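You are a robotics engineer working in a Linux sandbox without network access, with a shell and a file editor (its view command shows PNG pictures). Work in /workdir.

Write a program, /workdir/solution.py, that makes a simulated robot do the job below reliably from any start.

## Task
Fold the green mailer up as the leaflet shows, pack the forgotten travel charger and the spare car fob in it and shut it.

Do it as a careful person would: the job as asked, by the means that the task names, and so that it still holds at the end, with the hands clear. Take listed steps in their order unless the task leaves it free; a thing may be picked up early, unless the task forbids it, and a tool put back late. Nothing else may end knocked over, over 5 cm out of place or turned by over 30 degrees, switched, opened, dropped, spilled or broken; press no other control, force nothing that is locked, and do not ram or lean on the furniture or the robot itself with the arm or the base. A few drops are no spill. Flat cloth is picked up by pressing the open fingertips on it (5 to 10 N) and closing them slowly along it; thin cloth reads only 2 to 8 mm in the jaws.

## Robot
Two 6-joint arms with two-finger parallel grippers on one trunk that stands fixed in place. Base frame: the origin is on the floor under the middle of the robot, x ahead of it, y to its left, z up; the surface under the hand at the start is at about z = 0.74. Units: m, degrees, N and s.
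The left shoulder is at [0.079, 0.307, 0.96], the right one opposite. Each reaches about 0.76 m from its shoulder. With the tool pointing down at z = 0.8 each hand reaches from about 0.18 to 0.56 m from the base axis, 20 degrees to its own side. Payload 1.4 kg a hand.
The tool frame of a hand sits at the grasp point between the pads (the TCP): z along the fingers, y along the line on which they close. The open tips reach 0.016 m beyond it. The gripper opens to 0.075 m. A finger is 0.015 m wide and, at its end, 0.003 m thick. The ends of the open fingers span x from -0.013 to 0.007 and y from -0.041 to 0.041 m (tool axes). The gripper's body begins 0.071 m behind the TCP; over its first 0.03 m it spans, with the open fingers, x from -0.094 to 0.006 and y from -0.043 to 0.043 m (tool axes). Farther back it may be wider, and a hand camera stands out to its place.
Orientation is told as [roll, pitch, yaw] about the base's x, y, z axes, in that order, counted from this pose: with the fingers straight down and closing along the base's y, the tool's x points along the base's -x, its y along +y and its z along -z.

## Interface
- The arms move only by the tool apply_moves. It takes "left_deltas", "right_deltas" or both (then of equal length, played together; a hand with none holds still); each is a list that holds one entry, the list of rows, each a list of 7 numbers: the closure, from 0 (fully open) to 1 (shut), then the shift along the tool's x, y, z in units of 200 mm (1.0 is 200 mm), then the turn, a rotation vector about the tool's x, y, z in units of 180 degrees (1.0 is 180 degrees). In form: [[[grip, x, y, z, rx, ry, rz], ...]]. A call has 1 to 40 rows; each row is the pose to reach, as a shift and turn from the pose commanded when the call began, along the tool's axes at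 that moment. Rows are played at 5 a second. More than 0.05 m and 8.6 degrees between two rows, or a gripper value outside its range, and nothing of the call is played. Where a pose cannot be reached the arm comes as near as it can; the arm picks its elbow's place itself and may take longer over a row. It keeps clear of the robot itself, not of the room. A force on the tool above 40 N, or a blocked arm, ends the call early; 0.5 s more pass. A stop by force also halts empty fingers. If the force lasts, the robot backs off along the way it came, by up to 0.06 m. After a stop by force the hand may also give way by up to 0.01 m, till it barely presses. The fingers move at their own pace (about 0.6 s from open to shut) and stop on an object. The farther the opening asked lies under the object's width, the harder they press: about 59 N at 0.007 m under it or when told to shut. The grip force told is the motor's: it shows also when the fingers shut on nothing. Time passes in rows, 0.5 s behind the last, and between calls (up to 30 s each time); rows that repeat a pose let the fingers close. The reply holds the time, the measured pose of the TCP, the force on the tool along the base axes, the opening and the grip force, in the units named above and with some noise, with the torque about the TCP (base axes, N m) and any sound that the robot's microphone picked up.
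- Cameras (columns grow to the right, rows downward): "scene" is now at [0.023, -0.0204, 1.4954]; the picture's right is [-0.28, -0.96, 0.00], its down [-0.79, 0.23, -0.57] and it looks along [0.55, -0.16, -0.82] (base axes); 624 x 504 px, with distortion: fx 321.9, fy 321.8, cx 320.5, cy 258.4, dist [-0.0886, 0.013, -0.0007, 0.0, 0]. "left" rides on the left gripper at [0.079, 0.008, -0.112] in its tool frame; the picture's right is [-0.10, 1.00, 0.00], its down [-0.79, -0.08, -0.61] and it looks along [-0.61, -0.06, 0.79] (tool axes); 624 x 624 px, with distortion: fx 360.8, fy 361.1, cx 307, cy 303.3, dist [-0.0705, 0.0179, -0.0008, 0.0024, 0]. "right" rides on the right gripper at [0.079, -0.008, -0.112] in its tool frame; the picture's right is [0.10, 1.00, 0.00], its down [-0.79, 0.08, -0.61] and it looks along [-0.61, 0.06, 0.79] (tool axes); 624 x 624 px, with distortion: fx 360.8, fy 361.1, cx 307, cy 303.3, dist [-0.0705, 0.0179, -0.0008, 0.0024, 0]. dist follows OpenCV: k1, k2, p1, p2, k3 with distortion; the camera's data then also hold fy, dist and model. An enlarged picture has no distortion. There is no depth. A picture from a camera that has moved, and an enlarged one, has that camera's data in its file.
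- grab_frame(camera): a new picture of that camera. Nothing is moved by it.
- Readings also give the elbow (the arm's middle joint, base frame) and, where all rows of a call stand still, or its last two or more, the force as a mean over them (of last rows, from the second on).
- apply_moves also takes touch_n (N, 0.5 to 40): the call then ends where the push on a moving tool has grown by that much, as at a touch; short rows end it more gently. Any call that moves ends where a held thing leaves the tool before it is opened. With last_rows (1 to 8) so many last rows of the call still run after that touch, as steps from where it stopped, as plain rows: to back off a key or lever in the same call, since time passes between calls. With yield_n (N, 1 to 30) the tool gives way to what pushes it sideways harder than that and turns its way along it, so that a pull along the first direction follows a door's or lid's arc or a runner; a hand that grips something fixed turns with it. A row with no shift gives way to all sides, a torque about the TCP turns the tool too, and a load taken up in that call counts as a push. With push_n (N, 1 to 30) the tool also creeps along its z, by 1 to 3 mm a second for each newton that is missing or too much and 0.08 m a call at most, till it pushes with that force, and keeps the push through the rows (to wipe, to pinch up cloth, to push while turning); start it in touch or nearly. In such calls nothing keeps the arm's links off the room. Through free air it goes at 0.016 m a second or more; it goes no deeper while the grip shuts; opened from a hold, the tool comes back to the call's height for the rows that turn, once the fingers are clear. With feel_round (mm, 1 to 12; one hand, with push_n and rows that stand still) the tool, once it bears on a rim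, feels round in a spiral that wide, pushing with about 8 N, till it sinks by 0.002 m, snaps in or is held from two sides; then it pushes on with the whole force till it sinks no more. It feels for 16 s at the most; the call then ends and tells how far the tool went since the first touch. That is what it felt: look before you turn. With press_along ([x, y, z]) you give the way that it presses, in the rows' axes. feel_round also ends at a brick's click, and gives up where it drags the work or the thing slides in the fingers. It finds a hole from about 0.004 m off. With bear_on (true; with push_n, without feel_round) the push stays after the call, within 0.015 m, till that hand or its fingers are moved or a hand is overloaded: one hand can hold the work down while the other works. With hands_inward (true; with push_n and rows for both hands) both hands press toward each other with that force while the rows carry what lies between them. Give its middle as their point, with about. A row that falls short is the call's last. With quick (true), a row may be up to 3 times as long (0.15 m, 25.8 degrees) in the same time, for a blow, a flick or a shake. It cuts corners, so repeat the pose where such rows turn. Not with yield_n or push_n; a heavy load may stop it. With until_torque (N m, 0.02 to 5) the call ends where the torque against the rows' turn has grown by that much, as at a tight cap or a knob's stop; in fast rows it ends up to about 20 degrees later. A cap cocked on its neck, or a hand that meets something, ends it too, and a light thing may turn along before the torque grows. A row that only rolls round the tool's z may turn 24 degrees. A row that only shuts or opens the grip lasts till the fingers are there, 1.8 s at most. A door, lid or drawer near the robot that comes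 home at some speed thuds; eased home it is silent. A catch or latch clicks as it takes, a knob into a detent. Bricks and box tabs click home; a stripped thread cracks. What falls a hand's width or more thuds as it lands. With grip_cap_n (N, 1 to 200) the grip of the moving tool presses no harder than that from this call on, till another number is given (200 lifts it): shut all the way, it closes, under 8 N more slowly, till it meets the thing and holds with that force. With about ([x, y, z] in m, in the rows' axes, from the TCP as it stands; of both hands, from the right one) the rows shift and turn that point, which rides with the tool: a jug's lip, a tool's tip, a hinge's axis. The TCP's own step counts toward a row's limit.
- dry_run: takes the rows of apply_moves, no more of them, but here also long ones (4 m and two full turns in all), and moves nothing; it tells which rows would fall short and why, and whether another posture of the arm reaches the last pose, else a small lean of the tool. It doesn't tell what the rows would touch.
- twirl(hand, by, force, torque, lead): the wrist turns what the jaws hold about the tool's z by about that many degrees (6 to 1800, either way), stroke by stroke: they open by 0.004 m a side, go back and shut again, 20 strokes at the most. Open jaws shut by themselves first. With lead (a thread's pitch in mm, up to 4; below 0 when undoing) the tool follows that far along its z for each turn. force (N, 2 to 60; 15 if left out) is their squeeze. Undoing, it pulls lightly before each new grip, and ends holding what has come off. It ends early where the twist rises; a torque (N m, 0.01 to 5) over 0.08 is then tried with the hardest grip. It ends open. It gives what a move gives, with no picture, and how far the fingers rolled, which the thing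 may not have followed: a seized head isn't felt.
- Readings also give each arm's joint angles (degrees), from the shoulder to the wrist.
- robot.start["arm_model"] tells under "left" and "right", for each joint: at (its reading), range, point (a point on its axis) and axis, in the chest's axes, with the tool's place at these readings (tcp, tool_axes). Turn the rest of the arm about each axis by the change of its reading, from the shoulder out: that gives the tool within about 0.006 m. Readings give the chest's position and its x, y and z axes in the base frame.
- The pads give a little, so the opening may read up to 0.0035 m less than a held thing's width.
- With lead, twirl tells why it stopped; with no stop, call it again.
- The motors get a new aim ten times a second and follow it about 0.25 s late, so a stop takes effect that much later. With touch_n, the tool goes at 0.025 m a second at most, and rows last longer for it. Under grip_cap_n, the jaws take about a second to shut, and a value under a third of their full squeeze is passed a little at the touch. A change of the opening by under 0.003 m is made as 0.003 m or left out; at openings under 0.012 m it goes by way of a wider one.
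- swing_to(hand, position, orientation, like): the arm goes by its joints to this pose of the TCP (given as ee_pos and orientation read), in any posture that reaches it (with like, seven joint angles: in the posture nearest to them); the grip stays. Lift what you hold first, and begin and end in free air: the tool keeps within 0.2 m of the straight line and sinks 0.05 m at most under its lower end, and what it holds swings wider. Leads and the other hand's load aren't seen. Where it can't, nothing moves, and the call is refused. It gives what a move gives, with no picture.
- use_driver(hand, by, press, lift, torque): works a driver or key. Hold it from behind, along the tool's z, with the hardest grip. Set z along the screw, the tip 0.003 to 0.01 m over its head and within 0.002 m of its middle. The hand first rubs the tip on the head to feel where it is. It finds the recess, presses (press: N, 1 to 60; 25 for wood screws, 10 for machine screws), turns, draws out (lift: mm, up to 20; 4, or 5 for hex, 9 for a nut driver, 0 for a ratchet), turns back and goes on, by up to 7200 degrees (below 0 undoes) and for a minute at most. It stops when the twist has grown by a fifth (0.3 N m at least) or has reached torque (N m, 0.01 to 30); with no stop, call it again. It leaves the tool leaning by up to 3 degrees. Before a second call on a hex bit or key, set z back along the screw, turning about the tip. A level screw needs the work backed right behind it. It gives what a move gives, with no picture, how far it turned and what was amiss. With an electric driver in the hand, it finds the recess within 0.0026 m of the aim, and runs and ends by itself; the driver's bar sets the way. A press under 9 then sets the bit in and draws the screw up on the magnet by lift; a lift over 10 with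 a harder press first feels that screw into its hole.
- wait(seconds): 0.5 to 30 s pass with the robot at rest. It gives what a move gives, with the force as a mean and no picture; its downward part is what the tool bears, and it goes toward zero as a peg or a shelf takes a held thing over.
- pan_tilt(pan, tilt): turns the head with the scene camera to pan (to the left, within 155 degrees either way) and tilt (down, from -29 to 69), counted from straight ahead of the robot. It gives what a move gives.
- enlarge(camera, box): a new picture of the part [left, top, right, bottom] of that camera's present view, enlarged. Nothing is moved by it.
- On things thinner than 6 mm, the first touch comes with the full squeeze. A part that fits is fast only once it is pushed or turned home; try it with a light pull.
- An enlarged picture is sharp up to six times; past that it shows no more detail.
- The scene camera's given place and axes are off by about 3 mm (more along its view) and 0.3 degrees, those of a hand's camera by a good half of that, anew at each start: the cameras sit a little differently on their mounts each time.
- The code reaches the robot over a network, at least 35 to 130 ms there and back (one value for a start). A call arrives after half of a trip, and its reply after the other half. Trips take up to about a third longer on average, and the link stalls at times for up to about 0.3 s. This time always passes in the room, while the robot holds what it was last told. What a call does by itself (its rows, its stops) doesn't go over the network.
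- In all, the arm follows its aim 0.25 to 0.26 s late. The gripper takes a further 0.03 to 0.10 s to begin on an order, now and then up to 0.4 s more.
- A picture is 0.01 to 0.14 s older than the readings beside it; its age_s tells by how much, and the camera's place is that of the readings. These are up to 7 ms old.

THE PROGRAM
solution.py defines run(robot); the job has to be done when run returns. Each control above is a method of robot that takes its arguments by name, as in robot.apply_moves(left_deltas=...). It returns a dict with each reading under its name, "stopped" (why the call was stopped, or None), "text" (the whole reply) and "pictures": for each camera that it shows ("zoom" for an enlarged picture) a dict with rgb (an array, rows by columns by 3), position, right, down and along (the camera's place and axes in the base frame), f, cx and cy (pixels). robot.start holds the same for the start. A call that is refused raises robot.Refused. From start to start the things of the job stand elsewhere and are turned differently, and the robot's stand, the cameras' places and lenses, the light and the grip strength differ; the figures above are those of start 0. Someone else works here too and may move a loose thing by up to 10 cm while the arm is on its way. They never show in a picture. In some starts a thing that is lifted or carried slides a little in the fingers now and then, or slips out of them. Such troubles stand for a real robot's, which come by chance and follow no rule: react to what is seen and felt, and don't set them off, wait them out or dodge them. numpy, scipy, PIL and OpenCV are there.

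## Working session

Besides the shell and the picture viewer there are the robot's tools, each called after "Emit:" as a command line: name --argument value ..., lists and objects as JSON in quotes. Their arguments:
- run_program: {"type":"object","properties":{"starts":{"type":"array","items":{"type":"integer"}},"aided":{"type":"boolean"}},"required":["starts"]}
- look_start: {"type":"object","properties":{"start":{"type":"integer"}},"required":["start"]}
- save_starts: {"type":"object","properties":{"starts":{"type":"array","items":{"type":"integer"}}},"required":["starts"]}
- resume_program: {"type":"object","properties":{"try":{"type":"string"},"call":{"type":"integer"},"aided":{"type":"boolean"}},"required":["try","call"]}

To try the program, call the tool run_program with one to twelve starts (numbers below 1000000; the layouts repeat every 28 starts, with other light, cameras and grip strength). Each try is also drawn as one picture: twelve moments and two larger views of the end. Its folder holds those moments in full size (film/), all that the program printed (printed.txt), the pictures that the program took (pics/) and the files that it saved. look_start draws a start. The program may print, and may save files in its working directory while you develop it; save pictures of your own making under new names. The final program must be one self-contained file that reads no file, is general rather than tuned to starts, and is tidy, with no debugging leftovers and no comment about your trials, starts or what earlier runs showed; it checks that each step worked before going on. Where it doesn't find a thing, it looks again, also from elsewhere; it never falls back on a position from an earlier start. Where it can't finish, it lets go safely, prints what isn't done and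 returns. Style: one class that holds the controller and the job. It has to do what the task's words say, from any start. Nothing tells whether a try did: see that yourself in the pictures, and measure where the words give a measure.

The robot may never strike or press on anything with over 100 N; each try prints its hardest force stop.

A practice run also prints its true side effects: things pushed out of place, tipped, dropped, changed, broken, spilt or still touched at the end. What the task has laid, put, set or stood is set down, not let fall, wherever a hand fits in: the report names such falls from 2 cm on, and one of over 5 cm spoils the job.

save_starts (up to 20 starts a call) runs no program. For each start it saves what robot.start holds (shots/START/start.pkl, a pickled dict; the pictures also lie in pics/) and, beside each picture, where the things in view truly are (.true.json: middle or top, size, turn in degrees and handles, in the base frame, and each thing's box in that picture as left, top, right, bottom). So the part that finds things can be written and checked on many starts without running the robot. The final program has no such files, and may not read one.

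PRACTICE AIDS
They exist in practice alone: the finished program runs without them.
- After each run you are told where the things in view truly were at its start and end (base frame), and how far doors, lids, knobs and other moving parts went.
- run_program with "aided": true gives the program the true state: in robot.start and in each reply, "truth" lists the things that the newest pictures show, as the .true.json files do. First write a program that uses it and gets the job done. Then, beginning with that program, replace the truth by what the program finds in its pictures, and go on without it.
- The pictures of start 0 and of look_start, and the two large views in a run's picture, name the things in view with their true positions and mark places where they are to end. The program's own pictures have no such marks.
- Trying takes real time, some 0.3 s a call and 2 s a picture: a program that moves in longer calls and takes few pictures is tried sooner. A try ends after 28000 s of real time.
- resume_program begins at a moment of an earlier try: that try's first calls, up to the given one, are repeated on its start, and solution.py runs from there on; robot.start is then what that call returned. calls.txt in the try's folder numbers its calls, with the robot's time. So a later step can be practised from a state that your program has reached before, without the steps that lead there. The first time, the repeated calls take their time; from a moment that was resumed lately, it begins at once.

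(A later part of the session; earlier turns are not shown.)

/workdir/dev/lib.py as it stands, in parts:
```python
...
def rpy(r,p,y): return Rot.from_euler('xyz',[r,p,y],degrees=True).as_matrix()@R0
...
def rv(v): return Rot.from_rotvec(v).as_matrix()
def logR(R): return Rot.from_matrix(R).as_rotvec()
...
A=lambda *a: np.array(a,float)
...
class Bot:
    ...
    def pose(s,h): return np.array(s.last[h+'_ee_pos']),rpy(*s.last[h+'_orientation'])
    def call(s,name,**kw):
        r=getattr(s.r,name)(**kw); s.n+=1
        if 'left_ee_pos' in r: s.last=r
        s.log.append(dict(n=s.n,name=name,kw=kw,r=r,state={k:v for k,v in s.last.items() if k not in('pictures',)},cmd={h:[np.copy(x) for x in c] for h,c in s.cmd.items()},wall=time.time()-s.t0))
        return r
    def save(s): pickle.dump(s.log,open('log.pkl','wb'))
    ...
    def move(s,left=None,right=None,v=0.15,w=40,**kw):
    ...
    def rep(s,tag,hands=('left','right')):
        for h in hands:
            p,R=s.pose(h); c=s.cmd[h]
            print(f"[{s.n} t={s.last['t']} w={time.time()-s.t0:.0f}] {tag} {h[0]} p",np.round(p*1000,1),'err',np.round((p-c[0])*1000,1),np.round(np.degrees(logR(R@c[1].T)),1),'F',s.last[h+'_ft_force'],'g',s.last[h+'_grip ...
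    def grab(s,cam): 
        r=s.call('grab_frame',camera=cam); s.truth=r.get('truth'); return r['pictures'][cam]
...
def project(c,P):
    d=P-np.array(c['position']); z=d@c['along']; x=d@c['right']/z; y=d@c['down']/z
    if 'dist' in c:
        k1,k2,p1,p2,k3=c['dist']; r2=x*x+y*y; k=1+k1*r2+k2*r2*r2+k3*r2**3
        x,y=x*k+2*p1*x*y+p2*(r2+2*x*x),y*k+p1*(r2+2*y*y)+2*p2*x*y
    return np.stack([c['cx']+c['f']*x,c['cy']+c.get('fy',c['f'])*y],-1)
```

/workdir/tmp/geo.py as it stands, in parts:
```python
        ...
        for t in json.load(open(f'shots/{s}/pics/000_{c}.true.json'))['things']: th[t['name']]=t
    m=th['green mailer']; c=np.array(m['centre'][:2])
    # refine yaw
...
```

```bash
cd /workdir; head -32 runs/004_start1/printed.txt; python3 -c "
import pickle,numpy as np,cv2
L=pickle.load(open('runs/004_start1/log.pkl','rb'))
for l in L:
    if l['name']=='apply_moves':
        t=l['r']['text'].split('\n')
        print(l['n'],[x for x in t if not x.startswith(('left_','right_ee','right_or','right_ft','right_to','right_grip','right_el','chest','head','t:'))])
z=[l['r']['pictures']['zoom']['rgb'][:,60:560] for l in L if l['name']=='enlarge']
z=[(255*(i/255.)**0.55).astype('u1') for i in z]
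cv2.imwrite('tmp/a.png',np.vstack([np.hstack(z[:4]),np.hstack(z[4:])])[:,:,::-1])
"
```

```text
t: 4.2
left_ee_pos: [0.3491, 0.3013, 0.9491]
left_orientation: [0.1, 0.2, -0.1]
left_ft_force: [1.6, 0.0, 1.5]
left_torque: [-0.01, 0.02, -0.02]
left_grip_width: 0.075
left_grip_force: 0.1
left_joint angles: [-0.2, 13.8, 0.0, 96.1, 70.2, 90.1, -0.3]
left_elbow: [0.1429, 0.2999, 1.2159]
right_ee_pos: [0.3483, -0.1502, 1.0006]
right_orientation: [0.4, 0.0, 0.1]
right_ft_force: [-2.3, -1.2, -1.5]
right_torque: [0.04, 0.04, 0.01]
right_grip_width: 0.075
right_grip_force: 0.0
right_joint angles: [24.1, 20.8, 0.0, 75.2, 83.9, 89.7, 24.1]
right_elbow: [0.1639, -0.253, 1.207]
left joints allow a turn about the tool's z of: [120.0, -120.0]
right joints allow a turn about the tool's z of: [90.0, -150.0]
chest position: [0.0, -0.0, 0.9599]
chest axes: [[1.0, 0.0, 0.0], [0.0, 1.0, 0.0], [0.0, 0.0, 1.0]]
head pan, tilt: [-0.1, 49.9] dict_keys([])
[3 t=4.2 w=7] a l p [349.1 301.3 949.1] err [-0.9  1.3 -0.9] [ 0.1  0.2 -0.1] F [1.6, 0.0, 1.5] g 0.075
[3 t=4.2 w=7] a r p [ 348.3 -150.2 1000.6] err [-1.7 -0.2  0.6] [0.4 0.  0.1] F [-2.3, -1.2, -1.5] g 0.075
[4 t=6.2 w=10] v r p [ 349.9 -149.9  999. ] err [-0.1  0.1 -1. ] [0.  0.  0.3] F [0.5, 0.5, 0.5] g 0.075
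[6 t=8.2 w=14] v r p [ 349.9 -150.1  999. ] err [-0.1 -0.1 -1. ] [-0.1  0.  -0. ] F [-0.1, 0.7, 0.1] g 0.0
[8 t=11.9 w=21] v r p [ 350.3 -150.1  999.3] err [ 0.3 -0.1 -0.7] [-0.1  0.2 -0.2] F [-0.7, -0.2, 0.4] g 0.0
[10 t=13.7 w=24] v r p [ 350.7 -150.   999.5] err [ 0.7  0.  -0.5] [-0.2 -0.  -0.1] F [0.7, 0.8, 0.4] g 0.0743
[12 t=16.4 w=29] v r p [ 420.1 -170.2 1027.2] err [ 0.1 -0.2 -2.8] [ 0.2  0.2 -0.4] F [1.4, -0.7, -0.4] g 0.0743
[14 t=18.2 w=33] v r p [ 419.8 -169.8 1027.3] err [-0.2  0.2 -2.7] [-0.   0.1 -0. ] F [0.2, -0.2, 0.2] g 0.0
[16 t=21.8 w=40] v r p [ 420.8 -169.5 1028.8] err [ 0.8  0.5 -1.2] [-0.2  0.2 -0.1] F [0.0, 0.2, -0.1] g 0.0
[18 t=23.9 w=44] v r p [ 420.7 -169.9 1028.3] err [ 0.7  0.1 -1.7] [-0.1  0.2  0.1] F [0.4, 0.2, -0.8] g 0.0747
3 ['right_joint angles: [24.1, 20.8, 0.0, 75.2, 83.9, 89.7, 24.1]', "left joints allow a turn about the tool's z of: [120.0, -120.0]", "right joints allow a turn about the tool's z of: [90.0, -150.0]"]
4 ['right_mean force: [1.41, 0.53, 0.58]', 'right_joint angles: [21.7, 18.7, 0.0, 78.4, 82.9, 90.0, 46.5]', "right joints allow a turn about the tool's z of: [70.0, -170.0]"]
6 ['right_mean force: [0.22, 0.35, -0.03]', 'right_joint angles: [21.7, 18.7, 0.0, 78.4, 82.9, 90.0, 46.7]', "right joints allow a turn about the tool's z of: [70.0, -170.0]"]
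8 ['right_mean force: [-0.7, -0.38, -0.61]', 'right_joint angles: [31.6, 20.8, 0.0, 75.6, 83.9, 90.0, -33.2]', "right joints allow a turn about the tool's z of: [160.0, -80.0]"]
10 ['right_mean force: [0.35, 0.21, 0.08]', 'right_joint angles: [31.6, 20.7, 0.0, 75.7, 83.7, 90.2, -33.3]', "right joints allow a turn about the tool's z of: [160.0, -80.0]"]
12 ['right_mean force: [0.69, 0.42, 0.33]', 'right_joint angles: [40.2, 9.2, 0.0, 98.9, 45.8, 133.9, -35.0]', "right joints allow a turn about the tool's z of: [160.0, -80.0]"]
14 ['right_mean force: [0.56, 0.6, 0.35]', 'right_joint angles: [40.4, 9.0, 0.0, 99.2, 45.5, 134.1, -35.4]', "right joints allow a turn about the tool's z of: [160.0, -80.0]"]
16 ['right_mean force: [0.28, 0.64, -0.01]', 'right_joint angles: [32.5, 2.2, 0.0, 99.6, 45.8, 130.4, 45.2]', "right joints allow a turn about the tool's z of: [70.0, -170.0]"]
18 ['right_mean force: [0.32, 0.34, 0.08]', 'right_joint angles: [32.4, 2.1, 0.0, 100.0, 45.5, 130.1, 45.0]', "right joints allow a turn about the tool's z of: [70.0, -170.0]"]
20 ['right_joint angles: [18.6, 33.5, 0.0, 55.3, 87.9, 92.0, 20.3]', 'right hand out of reach, approached as far as the arm can: row 7 (row 7: joint 4 at its end (1 is at the shoulder); short by 0.002 m and 4.0 degrees)', "right joints allow a turn about the tool's z of: [100.0, -140.0]"]
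22 ['right_mean force: [-2.88, -1.58, -0.87]', 'right_joint angles: [24.7, 49.3, 0.0, 55.4, 72.2, 92.0, 26.3]', "right joints allow a turn about the tool's z of: [90.0, -150.0]"]
24 ['right_mean force: [0.27, -0.29, 0.27]', 'right_joint angles: [24.5, 53.9, 0.0, 65.4, 57.5, 92.0, 26.2]', "right joints allow a turn about the tool's z of: [90.0, -150.0]"]
26 ['right_mean force: [0.1, 0.07, -0.37]', 'right_joint angles: [24.6, 49.8, 0.0, 55.8, 71.8, 92.0, 26.3]', "right joints allow a turn about the tool's z of: [90.0, -150.0]"]
28 ['right_mean force: [0.66, 0.65, -0.07]', 'right_joint angles: [29.7, 50.1, 0.0, 59.7, 67.6, 92.4, -28.5]', "right joints allow a turn about the tool's z of: [150.0, -90.0]"]
30 ['right_mean force: [2.39, 0.8, 0.14]', 'right_joint angles: [32.5, 42.6, 0.0, 73.8, 61.3, 92.6, -75.7]', "right joints allow a turn about the tool's z of: [200.0, -40.0]"]
32 ['right_joint angles: [27.4, 61.8, 0.0, 38.1, 88.2, 80.7, -55.8]', 'right hand out of reach, approached as far as the arm can: row 5 (row 5: joint 4 at its end (1 is at the shoulder); short by 0.001 m and 6.0 degrees)', "right joints allow a turn about the tool's z of: [0.0, -60.0]"]
34 ['right_mean force: [1.99, 0.77, -0.28]', 'right_joint angles: [17.6, 38.9, 0.0, 82.2, 44.3, 65.0, -5.1]', "right joints allow a turn about the tool's z of: [120.0, -110.0]"]
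36 ['right_mean force: [1.54, 0.65, -0.33]', 'right_joint angles: [29.9, 18.4, 0.0, 123.0, -7.6, 100.8, 2.0]', "right joints allow a turn about the tool's z of: [120.0, -120.0]"]
38 ['right_mean force: [-0.73, -0.3, -0.15]', 'right_joint angles: [23.9, 31.0, 0.0, 92.3, 39.6, 97.1, 61.1]', "right joints allow a turn about the tool's z of: [50.0, -190.0]"]
40 ['right_mean force: [-0.96, -0.61, -0.14]', 'right_joint angles: [48.9, 39.3, 0.0, 84.7, 43.0, 103.2, 26.3]', "right joints allow a turn about the tool's z of: [90.0, -150.0]"]
42 ['right_mean force: [-1.98, -0.7, -0.58]', 'right_joint angles: [16.3, 46.4, 0.0, 60.2, 55.4, 94.8, -5.5]', "right joints allow a turn about the tool's z of: [120.0, -110.0]"]
```

View /workdir/tmp/a.png

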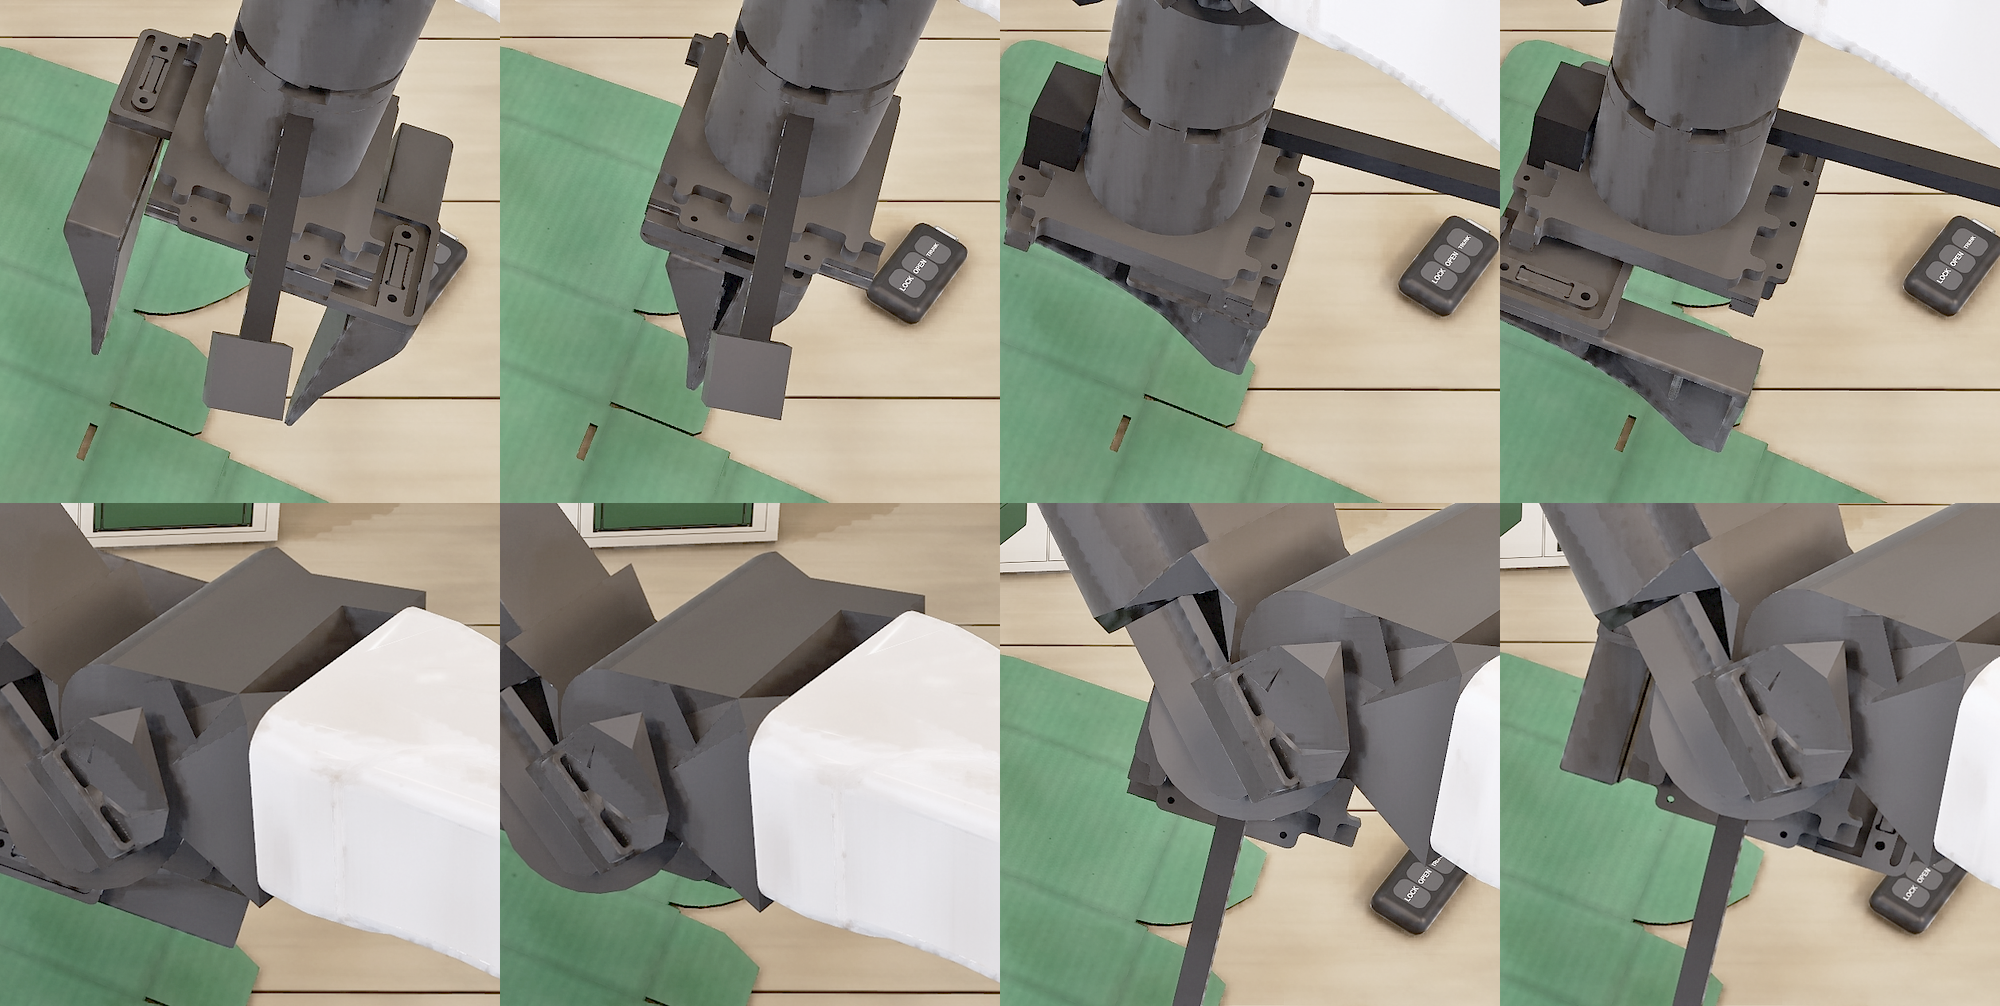

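```bash
cd /workdir; cat > dev/kin.py <<'E'
import numpy as np
from lib import *
IDX=[0,1,3,4,5,6]
def rodr(a,t):
    K=np.array([[0,-a[2],a[1]],[a[2],0,-a[0]],[-a[1],a[0],0]]); return np.eye(3)+np.sin(t)*K+(1-np.cos(t))*K@K
class Kin:
    def __init__(s,start,h):
        m=start['arm_model'][h]; C=np.array(start['chest axes']).T; c=np.array(start['chest position'])
        s.q0=np.radians(np.array(m['at'])[IDX]); s.lim=np.radians(np.array(m['range'])[IDX])
        s.pt=np.array(m['point'])[IDX]@C.T+c; s.ax=np.array(m['axis'])[IDX]@C.T; s.ax/=np.linalg.norm(s.ax,axis=1)[:,None]
        s.p=C@m['tcp']+c; s.R=Rot.from_matrix(C@np.array(m['tool_axes']).T).as_matrix()
    def fk(s,q,full=False):
        R=np.eye(3); t=np.zeros(3); P=[];W=[]
        for i in range(6):
            P.append(R@s.pt[i]+t); W.append(R@s.ax[i])
            Ri=rodr(s.ax[i],q[i]-s.q0[i]); t=t+R@(s.pt[i]-Ri@s.pt[i]); R=R@Ri
        p=R@s.p+t; R=R@s.R
        if not full: return p,R
        P=np.array(P);W=np.array(W)
        return p,R,np.vstack([np.cross(W,p-P).T,W.T]),P,W
    def ik(s,p,R,q=None,it=40):
        q=np.array(s.q0 if q is None else q,float)
        for _ in range(it):
            pp,RR,J,_,_=s.fk(q,True); e=np.r_[p-pp,0.2*logR(R@RR.T)]
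            if np.linalg.norm(e)<1e-5: break
            J=J*np.array([1,1,1,.2,.2,.2])[:,None]
            d=np.linalg.solve(J.T@J+1e-5*np.eye(6),J.T@e); q=q+d*min(1,0.4/np.abs(d).max())
        return q,np.linalg.norm(e)
    def margin(s,q): return np.degrees(np.minimum(q-s.lim[:,0],s.lim[:,1]-q))
def joints(r,h): return np.radians(np.array(r[h+'_joint angles'])[IDX])
E
cat > dev/blank.py <<'E'
import numpy as np, cv2
from lib import *
from scipy.ndimage import map_coordinates
from scipy.optimize import least_squares
T=0.003
def arc(c,r,a0,a1,n): return [(c[0]+r*np.cos(a),c[1]+r*np.sin(a)) for a in np.radians(np.linspace(a0,a1,n))]
HALF=arc((0,-124.5),10.5,90,0,5)+[(93,-124.5),(93,-122.5),(121,-121),(145.8,-107.5),(145.8,-64),(142.5,-60.5),(96,-60.5),(96,-58.5),(163.3,-58.5),(163.3,-54.7),(234.5,-51.5),(234.5,51.5),(163.3,54.7),(163.3,58.5),(96,58.5),(96,60.5),(142.5,60.5),(145.8,64),(145.8,107.5),(121,121),(93,122.5),(93,124.6),(85.5,124.6),(85.5,126.5),(95,127.5),(105,132),(115,139.5),(125,150),(134,161),(142.3,173.5),(142.3,208.5),(85.5,228.5),(85.5,236.3),(80,236.3)]+arc((60,276),20,0,90,6)
OUT=np.array(HALF+[(-u,v) for u,v in HALF[::-1]][:-1])/1000
def green(rgb):
    a=rgb.astype('f4')+4; return (a[...,1]-a[...,0])/(a[...,1]+a[...,0])
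def samples(poly,step):
    P=[];N=[]
    for a,b in zip(poly,np.roll(poly,-1,0)):
        L=np.linalg.norm(b-a)
        if L<0.006: continue
        n=max(1,int((L-0.004)/step)); d=(b-a)/L
        for t in (np.arange(n)+.5)/n: P.append(a+d*(0.002+t*(L-0.004))); N.append([d[1],-d[0]])
    return np.array(P),np.array(N)
SP,SN=samples(OUT,0.004)
keep=~((np.abs(np.abs(SP[:,1])-.0595)<.002)&(np.abs(SP[:,0])<.148))
SP,SN=SP[keep],SN[keep]
def moved(c,x,about=None):
    c=dict(c); R=rv(x[3:]); p=np.array(c['position']); o=p if about is None else about
    c['position']=o+R@(p-o)+x[:3]
    for k in('right','down','along'): c[k]=R@c[k]
    return c
def world(pose,uv,z):
    a=pose[2]; return np.c_[pose[0]+np.cos(a)*uv[:,0]-np.sin(a)*uv[:,1],pose[1]+np.sin(a)*uv[:,0]+np.cos(a)*uv[:,1],np.broadcast_to(z,len(uv))]
def find_edges(g,c,pose,rng,thr=0.08):
    P=world(pose,SP,0.743); Q=world(pose,SP+SN*0.001,0.743)
    a=project(c,P); t=project(c,world(pose,SP+SN[:,::-1]*[-.001,.001],0.743))-a
    n=np.c_[t[:,1],-t[:,0]]; n/=np.linalg.norm(n,axis=1)[:,None]; n*=np.sign(np.sum(n*(project(c,Q)-a),1))[:,None]
    s=np.arange(-rng,rng+.1,0.5); X=a[:,None]+n[:,None]*s[None,:,None]
    v=map_coordinates(g,[X[...,1],X[...,0]],order=1,cval=np.nan)
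    d=v[:,:-4]-v[:,4:]; d=np.nan_to_num(d); i=d.argmax(1); k=np.arange(len(a))
    w=np.clip(d-0.6*d.max(1,keepdims=True),0,None)*(np.abs(np.arange(d.shape[1])-i[:,None])<4)
    off=(w*s[2:-2]).sum(1)/(w.sum(1)+1e-9)
    ok=(d[k,i]>thr)&((P-c['position'])@c['along']>0.03)&(np.abs(off)<rng-2)
    return a+n*off[:,None],n,ok
E
cat > tmp/t1.py <<'E'
import sys; sys.path.insert(0,'dev')
from blank import *; from kin import *
L=pickle.load(open('runs/004_start1/log.pkl','rb')); st=pickle.load(open('shots/1/start.pkl','rb'))
K=Kin(st,'right'); pose=[.464,-.056,np.radians(-115.3)]; ims=[]
for l in L:
    if l['name']=='grab_frame' and 'right' in l['r']['pictures']:
        c=l['r']['pictures']['right']; S=l['state']; q=joints(S,'right'); p,R=K.fk(q); pm=np.array(S['right_ee_pos']); Rm=rpy(*S['right_orientation'])
        g=cv2.GaussianBlur(green(c['rgb']),(0,0),0.8); x=np.zeros(6)
        for rng in (40,30,20,10,6,4,4):
            e,n,ok=find_edges(g,moved(c,x,pm),pose,rng); P=world(pose,SP,.743)
            f=lambda x: np.r_[np.sum((project(moved(c,x,pm),P[ok])-e[ok])*n[ok],1),x*[100,100,100,10,10,10]]
            x=least_squares(f,x,loss='cauchy',f_scale=rng/6).x
        print(l['n'],'fk',np.round((p-pm)*1000,1),np.round(np.degrees(logR(R@Rm.T)),1),'true-read',np.round(x[:3]*1000,1),np.round(np.degrees(x[3:]),1),ok.sum(),np.median(np.abs(f(x))).round(2))
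        im=c['rgb'].copy(); 
        for u in project(moved(c,x,pm),P): cv2.circle(im,(int(u[0]),int(u[1])),1,(255,0,0),-1)
        ims.append(cv2.resize(im,(450,450),interpolation=cv2.INTER_AREA))
cv2.imwrite('tmp/a.png',np.vstack([np.hstack(ims[i:i+4]) for i in(0,4,8)])[:,:,::-1])
E
python3 tmp/t1.py
```

```text
21 fk [-0.3  0.4 -0.1] [ 0.1  0.  -0. ] true-read [-0.6  2.4  1.8] [ 1.2 -0.   1.9] 289 0.18
23 fk [-0.6  0.3 -0.3] [-0.   0.   0.1] true-read [0.  0.2 1.5] [1.1 0.3 1.6] 229 0.23
25 fk [-0.6  0.4 -0.5] [ 0.   0.1 -0. ] true-read [-1.1  0.7  0.7] [1.2 0.2 1.9] 138 0.15
27 fk [-0.1  0.1 -0.2] [ 0.1 -0.  -0. ] true-read [-0.2  0.2  1.1] [1.1 0.3 1.7] 221 0.2
29 fk [0.1 0.4 0. ] [ 0.  -0.1 -0. ] true-read [ 0.4 -2.1  0.2] [1.2 0.5 1.9] 148 0.16
31 fk [ 0.2 -0.  -0.3] [-0.  -0.1 -0. ] true-read [ 1.9 -1.1 -1. ] [1.  0.9 1.8] 138 0.17
33 fk [-0.1  0.5 -0.6] [0. 0. 0.] true-read [ 4.8  2.  -1. ] [1.8 0.4 1.8] 124 0.15
35 fk [-0.1 -0.3 -0.1] [-0.   0.  -0.1] true-read [-1.3 -0.9  2. ] [ 0.9 -0.9  2. ] 180 0.14
37 fk [-0.3 -0.1 -0.5] [-0.   0.1  0. ] true-read [-2.4 -2.8 -0.5] [-0.6 -0.2  2.4] 207 0.15Traceback (most recent call last):
  File "/workdir/tmp/t1.py", line 15, in <module>
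    for u in project(moved(c,x,pm),P): cv2.circle(im,(int(u[0]),int(u[1])),1,(255,0,0),-1)
                                       ~~~~~~~~~~^^^^^^^^^^^^^^^^^^^^^^^^^^^^^^^^^^^^^^^^^
cv2.error: OpenCV(4.12.0) :-1: error: (-5:Bad argument) in function 'circle'
> Overload resolution failed:
>  - Can't parse 'center'. Sequence item with index 1 has a wrong type
>  - Can't parse 'center'. Sequence item with index 1 has a wrong type
```

View /workdir/tmp/a.png

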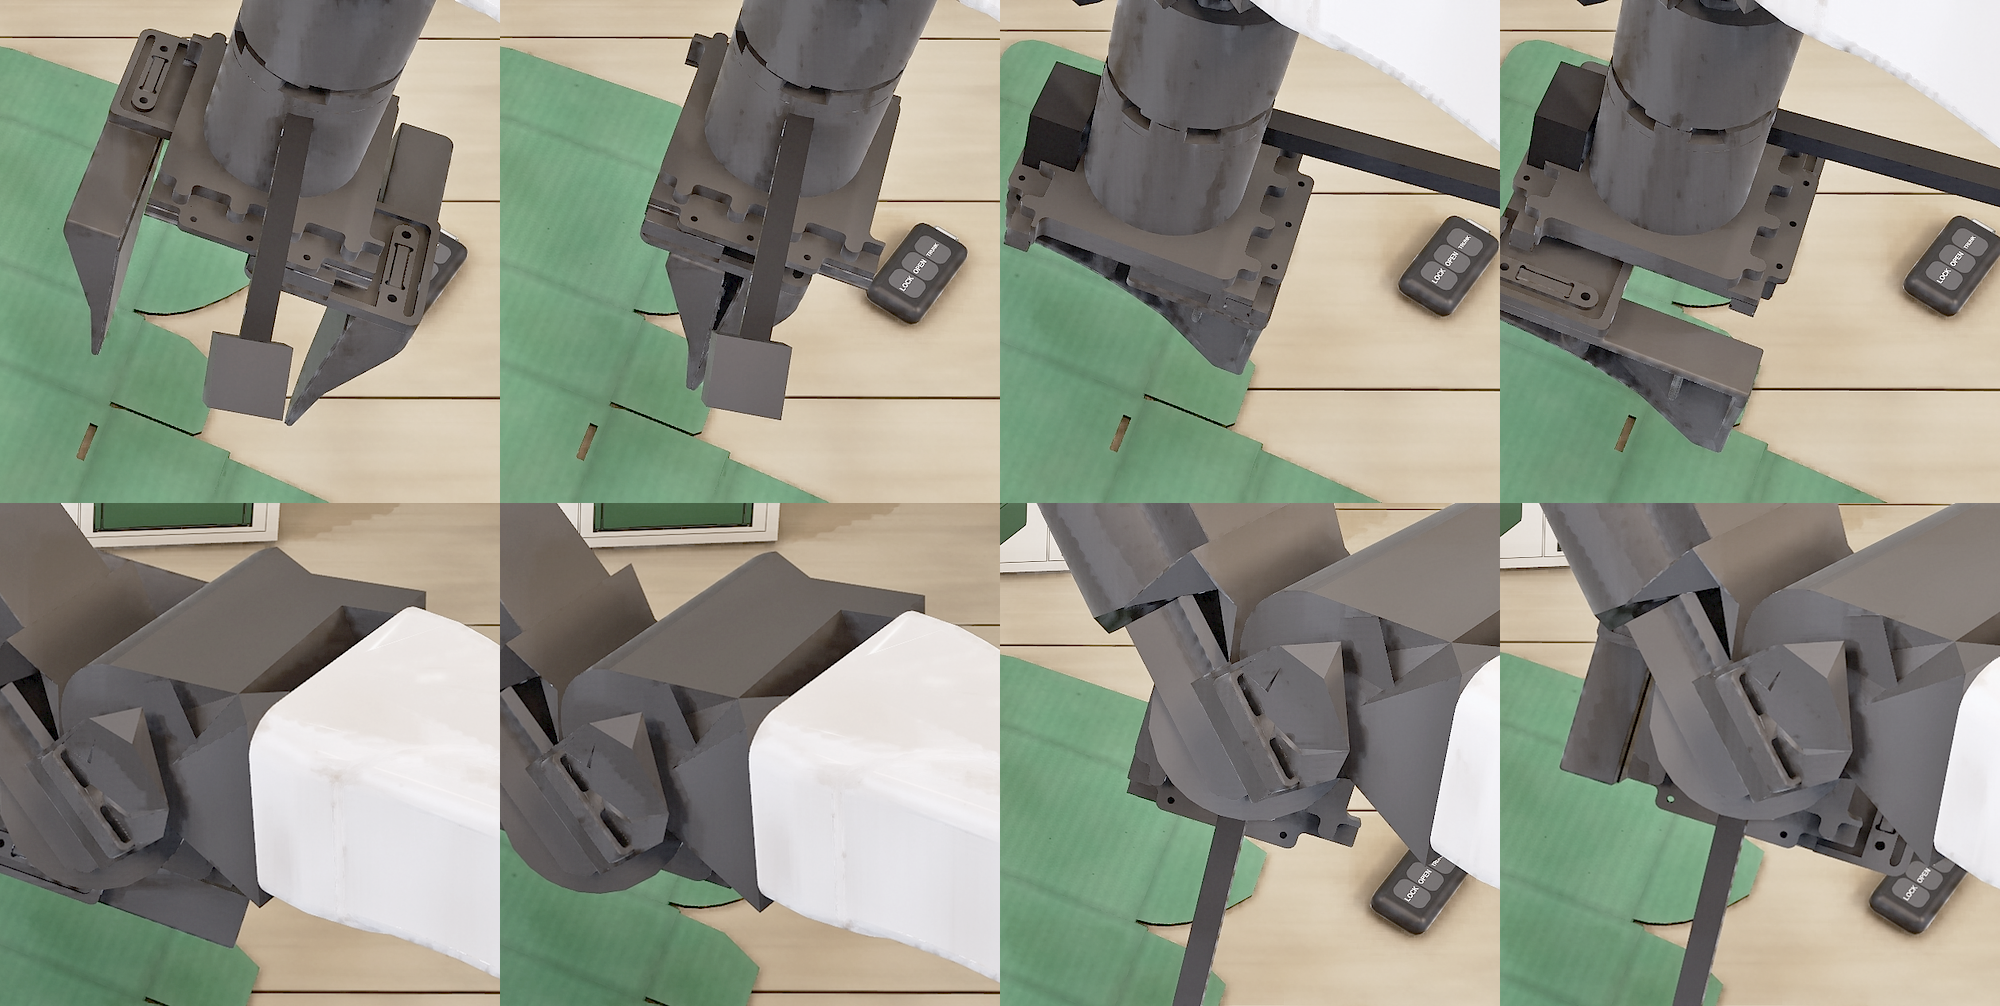

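```bash
cd /workdir; cat > tmp/t2.py <<'E'
import sys,json; sys.path.insert(0,'dev')
from blank import *; from kin import *
for s in range(28):
    st=pickle.load(open(f'shots/{s}/start.pkl','rb')); th={}
    for c in ['scene','left','right']:
        for t in json.load(open(f'shots/{s}/pics/000_{c}.true.json'))['things']: th[t['name']]=t
    m=th['green mailer']; pose=[*m['centre'][:2],np.radians(m['yaw'])]
    for h in('left','right'):
        c=st['pictures'][h]; pm=np.array(st[h+'_ee_pos']); g=cv2.GaussianBlur(green(c['rgb']),(0,0),0.8); x=np.zeros(6)
        for rng in (40,30,20,10,6,4,4):
            e,n,ok=find_edges(g,moved(c,x,pm),pose,rng); P=world(pose,SP,.743)
            f=lambda x: np.r_[np.sum((project(moved(c,x,pm),P[ok])-e[ok])*n[ok],1),x*[100,100,100,10,10,10]]
            x=least_squares(f,x,loss='cauchy',f_scale=rng/6).x
        if ok.sum()>200: print(s,h[0],pm,'true-read',np.round(x[:3]*1000,1),np.round(np.degrees(x[3:]),1),ok.sum(),np.median(np.abs(f(x))).round(2))
E
python3 tmp/t2.py
cat > solution.py <<'E'
import sys; sys.path.insert(0,'/workdir/dev')
from lib import *
def run(robot):
    b=Bot(robot)
    try:
        b.call('pan_tilt',pan=0,tilt=50); b.scene=b.grab('scene')
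        b.move(right=[(A(.38,-.08,.85),rpy(0,0,0),1)],left=[(A(.38,.12,.88),rpy(0,-70,-90),0)]); b.rep('a')
        def shot():
            c=b.grab('left'); p,R=b.pose('right'); x,y=project(c,p-R[:,2]*0.045-R[:,0]*.02)
            b.call('enlarge',camera='left',box=[int(x-110),int(y-110),int(x+110),int(y+110)])
        shot()
        b.move(right=[(A(.38,-.08,.85),rpy(0,0,90),1)]*3); shot()
        b.move(right=[(A(.38,-.08,.85),rpy(0,0,90),0)]*5); shot()
        b.move(right=[(A(.44,-.08,.77),rpy(0,0,0),1)]*3,left=[(A(.38,.3,.95),rpy(0,0,0),0)]); b.rep('b')
        for z in [.765,.762,.760,.758,.756,.753,.75,.746,.742,.736,.742,.746,.75,.753,.756,.758,.76,.762,.765,.75]:
            r=b.move(right=[(A(.44,-.08,z),None,1)]*3); b.rep('z%.3f'%z,['right'])
        for y in [.002,.004,.008,.02,.04,.0]:
            r=b.move(right=[(A(.44,-.08+y,z),None,1)]*3,v=.05); b.rep('y%.3f'%y,['right']); print([(t['centre'],t['yaw']) for t in r['truth'] if t['name']=='green mailer'],len(r['truth']))
        b.move(right=[(A(.44,-.08,.85),None,1)]*3)
    finally: b.save()
E
```

```text
0 r [ 0.3115 -0.2419  0.9518] true-read [-2.   1.3  2. ] [ 1.8  0.2 -1.7] 320 0.23
3 l [0.3075 0.1302 0.9528] true-read [ 0.3 -1.2  0.1] [ 0.6 -1.6 -1.3] 242 0.19
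3 r [ 0.3547 -0.1732  0.9523] true-read [ 1.5 -2.5  2.5] [0.5 1.3 1.7] 270 0.17
4 r [ 0.3205 -0.2289  0.9514] true-read [-6.2  3.2  4.8] [ 0.2 -2.1 -2.2] 238 0.2
5 r [ 0.3331 -0.2117  0.9524] true-read [ 0.9 -4.2  0.8] [-0.2  2.5  2. ] 257 0.15
6 l [0.325  0.0799 0.951 ] true-read [-1.4 -7.6  0.8] [-0.  -3.1 -2.4] 242 0.17
6 r [ 0.2987 -0.1485  0.9842] true-read [0.1 1.3 1.3] [ 0.6 -1.7  4.3] 290 0.23
7 l [0.2639 0.0667 1.0118] true-read [ 6.   6.9 -5.6] [ 2.2  1.8 -2.2] 321 0.24
8 l [0.3598 0.1641 0.9523] true-read [-2.   1.7  2.8] [ 2.2  0.3 -0.3] 266 0.18
9 l [0.3354 0.2103 0.952 ] true-read [-0.6  1.7  3.5] [-0.8  3.7 -0.6] 261 0.22
9 r [ 0.2667 -0.0564  0.9523] true-read [-1.6 -4.   1.1] [-0.7 -0.  -3.1] 240 0.21
10 l [0.3608 0.162  0.9524] true-read [-0.8  4.7  2.8] [1.3 1.5 0.8] 290 0.2
11 l [0.2711 0.0277 0.9865] true-read [ 1.   5.7 -1.8] [1.1 0.7 1.9] 285 0.17
11 r [ 0.3121 -0.2441  0.9813] true-read [-0.8 -3.3  5.2] [-0.5  4.2 -2.8] 309 0.28
13 l [0.3045 0.1367 0.9818] true-read [-1.2  4.4  3.7] [-0.1  0.8 -0.8] 296 0.22
15 l [0.2735 0.0074 0.9533] true-read [ 0.8  5.8 -2. ] [ 2.6 -0.   4.8] 243 0.18
16 r [ 0.3211 -0.2793  0.9983] true-read [1.6 0.  0.1] [-1.7  2.9  1.1] 285 0.22
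18 l [0.3615 0.2315 0.952 ] true-read [1.6 0.8 0.1] [0.2 0.8 4.7] 236 0.2
18 r [ 0.3079 -0.1287  0.9857] true-read [-1.8 -4.2  1.7] [-1.1  1.3  1.5] 268 0.24
20 l [0.2685 0.0485 0.9524] true-read [ 5.4  9.2 -5.2] [ 3.   0.1 -1. ] 234 0.2
20 r [ 0.3166 -0.234   0.9514] true-read [0.9 2.2 1.2] [-0.7 -2.8 -2.1] 300 0.18
22 l [0.3111 0.1229 0.954 ] true-read [ 4.4  9.6 -1.3] [0.3 4.4 1.4] 259 0.21
24 r [ 0.3074 -0.2477  0.9874] true-read [-2.  -2.4 -1.1] [-1.1  0.3  4.8] 267 0.28
25 l [0.2507 0.1068 1.0207] true-read [-1.9 -2.3 -0.9] [-0.8  0.  -0.2] 301 0.22
25 r [ 0.3134 -0.1118  0.9795] true-read [ 0.   3.3 -2. ] [ 0.5 -0.5 -3.1] 330 0.23
27 l [0.3063 0.1302 0.9892] true-read [ 1.4  0.7 -0.3] [0.8 0.3 1.4] 331 0.22
```

Emit:
run_program --starts '[1]' --aided true

```text
start 1: the program ran to its end; ended at 48 s after 39 calls; force stops 0; side effects: none; picture: runs/005_start1/film.png
truly, at the start (base frame, m): green mailer middle [0.464, -0.056, 0.741], turned -115.0 degrees; forgotten travel charger middle [0.629, 0.214, 0.75], turned 74.0 degrees; green mailer inside top [0.468, -0.058, 0.743], turned -115.0 degrees; spare car fob middle [0.567, -0.364, 0.748], turned -41.0 degrees; green mailer right inner wall middle [0.377, -0.24, 0.741], turned to 0.0 degrees (shut 90.0, open 0.0); green mailer right wall top middle [0.393, -0.207, 0.741], turned to 0.0 degrees (shut 90.0, open 0.0); green mailer right outer wall middle [0.408, -0.174, 0.741], turned to -0.0 degrees (shut 90.0, open 0.0); green mailer right front ear middle [0.332, -0.125, 0.741], turned to -0.0 degrees (shut 90.0, open 0.0)
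truly, at the end (base frame, m): green mailer middle [0.465, -0.052, 0.742], turned -116.0 degrees; forgotten travel charger middle [0.629, 0.214, 0.75], turned 74.0 degrees; green mailer inside top [0.469, -0.054, 0.743], turned -116.0 degrees; spare car fob middle [0.567, -0.364, 0.748], turned -41.0 degrees; green mailer front wall middle [0.383, -0.013, 0.742], turned to 0.1 degrees (shut 90.0, open 0.0); green mailer right outer wall middle [0.409, -0.169, 0.742], turned to 0.0 degrees (shut 90.0, open 0.0); green mailer back wall middle [0.547, -0.092, 0.742], turned to -0.0 degrees (shut 90.0, open 0.0); green mailer right front ear middle [0.333, -0.12, 0.742], turned to 0.0 degrees (shut 90.0, open 0.0); green mailer right back ear middle [0.494, -0.198, 0.742], turned to 0.0 degrees (shut 90.0, open 0.0); green mailer right wall top middle [0.393, -0.203, 0.742], turned to -0.0 degrees (shut 90.0, open 0.0); green mailer left outer wall middle [0.521, 0.065, 0.742], turned to 0.0 degrees (shut 90.0, open 0.0); green mailer right inner wall middle [0.377, -0.235, 0.742], turned to -0.0 degrees (shut 90.0, open 0.0); green mailer left front ear middle [0.435, 0.093, 0.742], turned to 0.0 degrees (shut 90.0, open 0.0); green mailer left back ear middle [0.597, 0.016, 0.742], turned to 0.1 degrees (shut 90.0, open 0.0); green mailer lid middle [0.628, -0.13, 0.741], turned to 0.0 degrees (shut 90.0, open 0.0); green mailer left wall top middle [0.537, 0.098, 0.742], turned to 0.0 degrees (shut 90.0, open 0.0)
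truly, parts that move: green mailer right inner wall turns from 90 (shut) to 0 (open) degrees: 0 at the start, 0 to 0 on the way, -0 at the end; green mailer right wall top turns from 90 (shut) to 0 (open) degrees: 0 at the start, 0 to 0 on the way, -0 at the end; green mailer right outer wall turns from 90 (shut) to 0 (open) degrees: -0 at the start, -0 to -0 on the way, 0 at the end; green mailer right front ear turns from 90 (shut) to 0 (open) degrees: -0 at the start, -0 to -0 on the way, 0 at the end; green mailer front wall turns from 90 (shut) to 0 (open) degrees: 0 at the start, 0 to 0.1 on the way, 0.1 at the end; green mailer left front ear turns from 90 (shut) to 0 (open) degrees: -0 at the start, -0 to -0 on the way, 0 at the end; green mailer right back ear turns from 90 (shut) to 0 (open) degrees: 0 at the start, 0 to 0 on the way, 0 at the end; green mailer back wall turns from 90 (shut) to 0 (open) degrees: -0 at the start, -0 to -0 on the way, -0 at the end
 -78.7 758.9] err [1.1 1.3 5.9] [ 0.1 -0.2  0.2] F [0.9, 1.3, 2.6] g 0.0
[19 t=22.6 w=59] z0.750 r p [440.9 -78.4 758.8] err [0.9 1.6 8.8] [ 0.1 -0.2  0.2] F [0.3, -0.2, 4.3] g 0.0
[20 t=23.8 w=62] z0.746 r p [441.3 -78.7 758.6] err [ 1.3  1.3 12.6] [ 0.1 -0.2  0.2] F [0.4, 0.3, 4.7] g 0.0
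[21 t=24.9 w=65] z0.742 r p [441.2 -78.5 758.4] err [ 1.2  1.5 16.4] [ 0.1 -0.2  0.2] F [0.6, -0.3, 6.6] g 0.0
[22 t=26.1 w=68] z0.736 r p [441.3 -78.7 758.1] err [ 1.3  1.3 22.1] [ 0.2 -0.1  0.2] F [-1.0, -0.6, 8.0] g 0.0
[23 t=27.3 w=71] z0.742 r p [441.2 -78.5 758.4] err [ 1.2  1.5 16.4] [ 0.2 -0.1  0.2] F [1.4, 0.0, 5.9] g 0.0
[24 t=28.4 w=74] z0.746 r p [441.1 -78.5 758.6] err [ 1.1  1.5 12.6] [ 0.2 -0.2  0.2] F [0.9, 1.2, 4.3] g 0.0
[25 t=29.6 w=77] z0.750 r p [441.1 -78.5 758.9] err [1.1 1.5 8.9] [ 0.3 -0.2  0.2] F [0.4, 1.0, 3.4] g 0.0
[26 t=30.8 w=80] z0.753 r p [441.2 -78.8 759. ] err [1.2 1.2 6. ] [ 0.2 -0.2  0.1] F [-1.4, 0.2, 2.0] g 0.0
[27 t=31.9 w=83] z0.756 r p [440.8 -78.6 758.8] err [0.8 1.4 2.8] [ 0.3 -0.2  0.2] F [1.9, 0.8, 0.9] g 0.0
[28 t=33.1 w=87] z0.758 r p [440.7 -78.5 758.9] err [0.7 1.5 0.9] [ 0.2 -0.2  0.2] F [1.1, -0.2, 0.4] g 0.0
[29 t=34.3 w=91] z0.760 r p [440.6 -79.  759. ] err [ 0.6  1.  -1. ] [ 0.2 -0.2  0.1] F [0.2, 0.9, -0.3] g 0.0
[30 t=35.4 w=94] z0.762 r p [439.8 -79.5 759.6] err [-0.2  0.5 -2.4] [0.1 0.1 0.1] F [0.2, 0.3, 0.8] g 0.0
[31 t=36.6 w=95] z0.765 r p [438.3 -80.5 761.5] err [-1.7 -0.5 -3.5] [-0.1  0.4  0.1] F [-0.2, -0.4, -0.5] g 0.0
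[32 t=37.8 w=99] z0.750 r p [440.5 -78.7 758.8] err [0.5 1.3 8.8] [ 0.2 -0.1  0. ] F [-1.8, 0.1, 3.5] g 0.0
[33 t=38.9 w=103] y0.002 r p [440.  -78.  758.7] err [0.  0.  8.7] [0.1 0.1 0.1] F [-1.6, -1.2, 2.3] g 0.0
[([0.464, -0.056, 0.741], -115.0)] 16
[34 t=40.1 w=106] y0.004 r p [439.8 -77.5 758.7] err [-0.2 -1.5  8.7] [-0.   0.2  0.1] F [0.0, -0.5, 2.2] g 0.0
[([0.464, -0.056, 0.741], -115.0)] 16
[35 t=41.3 w=110] y0.008 r p [439.7 -76.8 758.8] err [-0.3 -4.8  8.8] [-0.3  0.2 -0.1] F [-0.7, -2.1, 2.6] g 0.0
[([0.464, -0.056, 0.741], -115.0)] 16
[36 t=42.6 w=114] y0.020 r p [441.1 -66.  759. ] err [ 1.1 -6.   9. ] [-0.8  0.1 -0.1] F [-1.0, -3.0, 2.3] g 0.0
[([0.465, -0.052, 0.741], -116.0)] 16
[37 t=44.0 w=119] y0.040 r p [442.4 -47.1 759.3] err [ 2.4 -7.1  9.3] [-1.1 -0.3 -0.2] F [-0.6, -1.5, 2.2] g 0.0
[([0.465, -0.045, 0.741], -116.0)] 16
[38 t=45.8 w=125] y0.000 r p [445.1 -67.7 758.9] err [ 5.1 12.3  8.9] [ 2.4 -1.1 -0.2] F [0.9, 1.4, 1.4] g 0.0
[([0.465, -0.052, 0.741], -116.0)] 16
```

```bash
cd /workdir; head -10 runs/005_start1/printed.txt; cat > tmp/t3.py <<'E'
import sys; sys.path.insert(0,'dev')
from blank import *; from kin import *
L=pickle.load(open('runs/005_start1/log.pkl','rb'))
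z=[]
for l in L:
    if l['name']=='enlarge':
        c=l['r']['pictures']['zoom']; S=l['state']; p=np.array(S['right_ee_pos']); R=rpy(*S['right_orientation'])
        # rectify on the plane through the TCP facing +y
        u,v=np.meshgrid(np.arange(70,-110,-.3),np.arange(140,-30,-.3))
        P=p+np.stack([u,0*u,v],-1)/1000
        if len(z): P=p+np.stack([u+20,0*u,v],-1)/1000
        m=project(c,P).astype('f4'); o=cv2.remap((255*(c['rgb']/255.)**.6).astype('u1'),m[...,0],m[...,1],cv2.INTER_CUBIC)
        o[::33,::3]=(255,0,0) ; o[::3,::33]=(255,0,0)
        z.append(o); print(np.array(c['position'])-p)
cv2.imwrite('tmp/a.png',np.hstack(z)[:,:,::-1])
E
python3 tmp/t3.py
```

```text
[3 t=5.0 w=10] a l p [379.7 121.6 880.1] err [-0.3  1.6  0.1] [0.1 0.1 0.2] F [-1.4, 0.2, 1.5] g 0.075
[3 t=5.0 w=10] a r p [381.3 -79.8 850.4] err [1.3 0.2 0.4] [ 0.2 -0.  -0.1] F [-3.7, -2.5, -0.5] g 0.0
[12 t=14.5 w=39] b l p [379.9 299.3 950.9] err [-0.1 -0.7  0.9] [-0.1 -0.4 -0.5] F [-1.0, 0.2, -0.1] g 0.075
[12 t=14.5 w=39] b r p [440.5 -79.5 772.1] err [0.5 0.5 2.1] [ 0.  -0.1  0.3] F [-1.3, 0.4, 0.8] g 0.0
[13 t=15.6 w=42] z0.765 r p [440.3 -78.9 768.7] err [0.3 1.1 3.7] [ 0.1 -0.2  0.4] F [0.1, -1.2, 0.9] g 0.0
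[14 t=16.8 w=44] z0.762 r p [440.2 -79.5 764.9] err [0.2 0.5 2.9] [ 0.  -0.1  0.3] F [-1.3, 0.7, 0.9] g 0.0
[15 t=18.0 w=45] z0.760 r p [440.1 -79.1 761.7] err [0.1 0.9 1.7] [-0.1 -0.   0.3] F [-0.4, 0.4, 0.0] g 0.0
[16 t=19.1 w=47] z0.758 r p [440.1 -79.  759.7] err [0.1 1.  1.7] [-0.1  0.1  0.3] F [0.0, -0.4, 0.6] g 0.0
[17 t=20.3 w=50] z0.756 r p [441.1 -78.8 759.1] err [1.1 1.2 3.1] [ 0.  -0.2  0.2] F [-0.3, 0.3, 0.6] g 0.0
[18 t=21.5 w=55] z0.753 r p [441.1 -78.7 758.9] err [1.1 1.3 5.9] [ 0.1 -0.2  0.2] F [0.9, 1.3, 2.6] g 0.0
[ 0.0048  0.334  -0.0059]
[ 0.0059  0.3356 -0.004 ]
[ 0.0057  0.3347 -0.0056]
```

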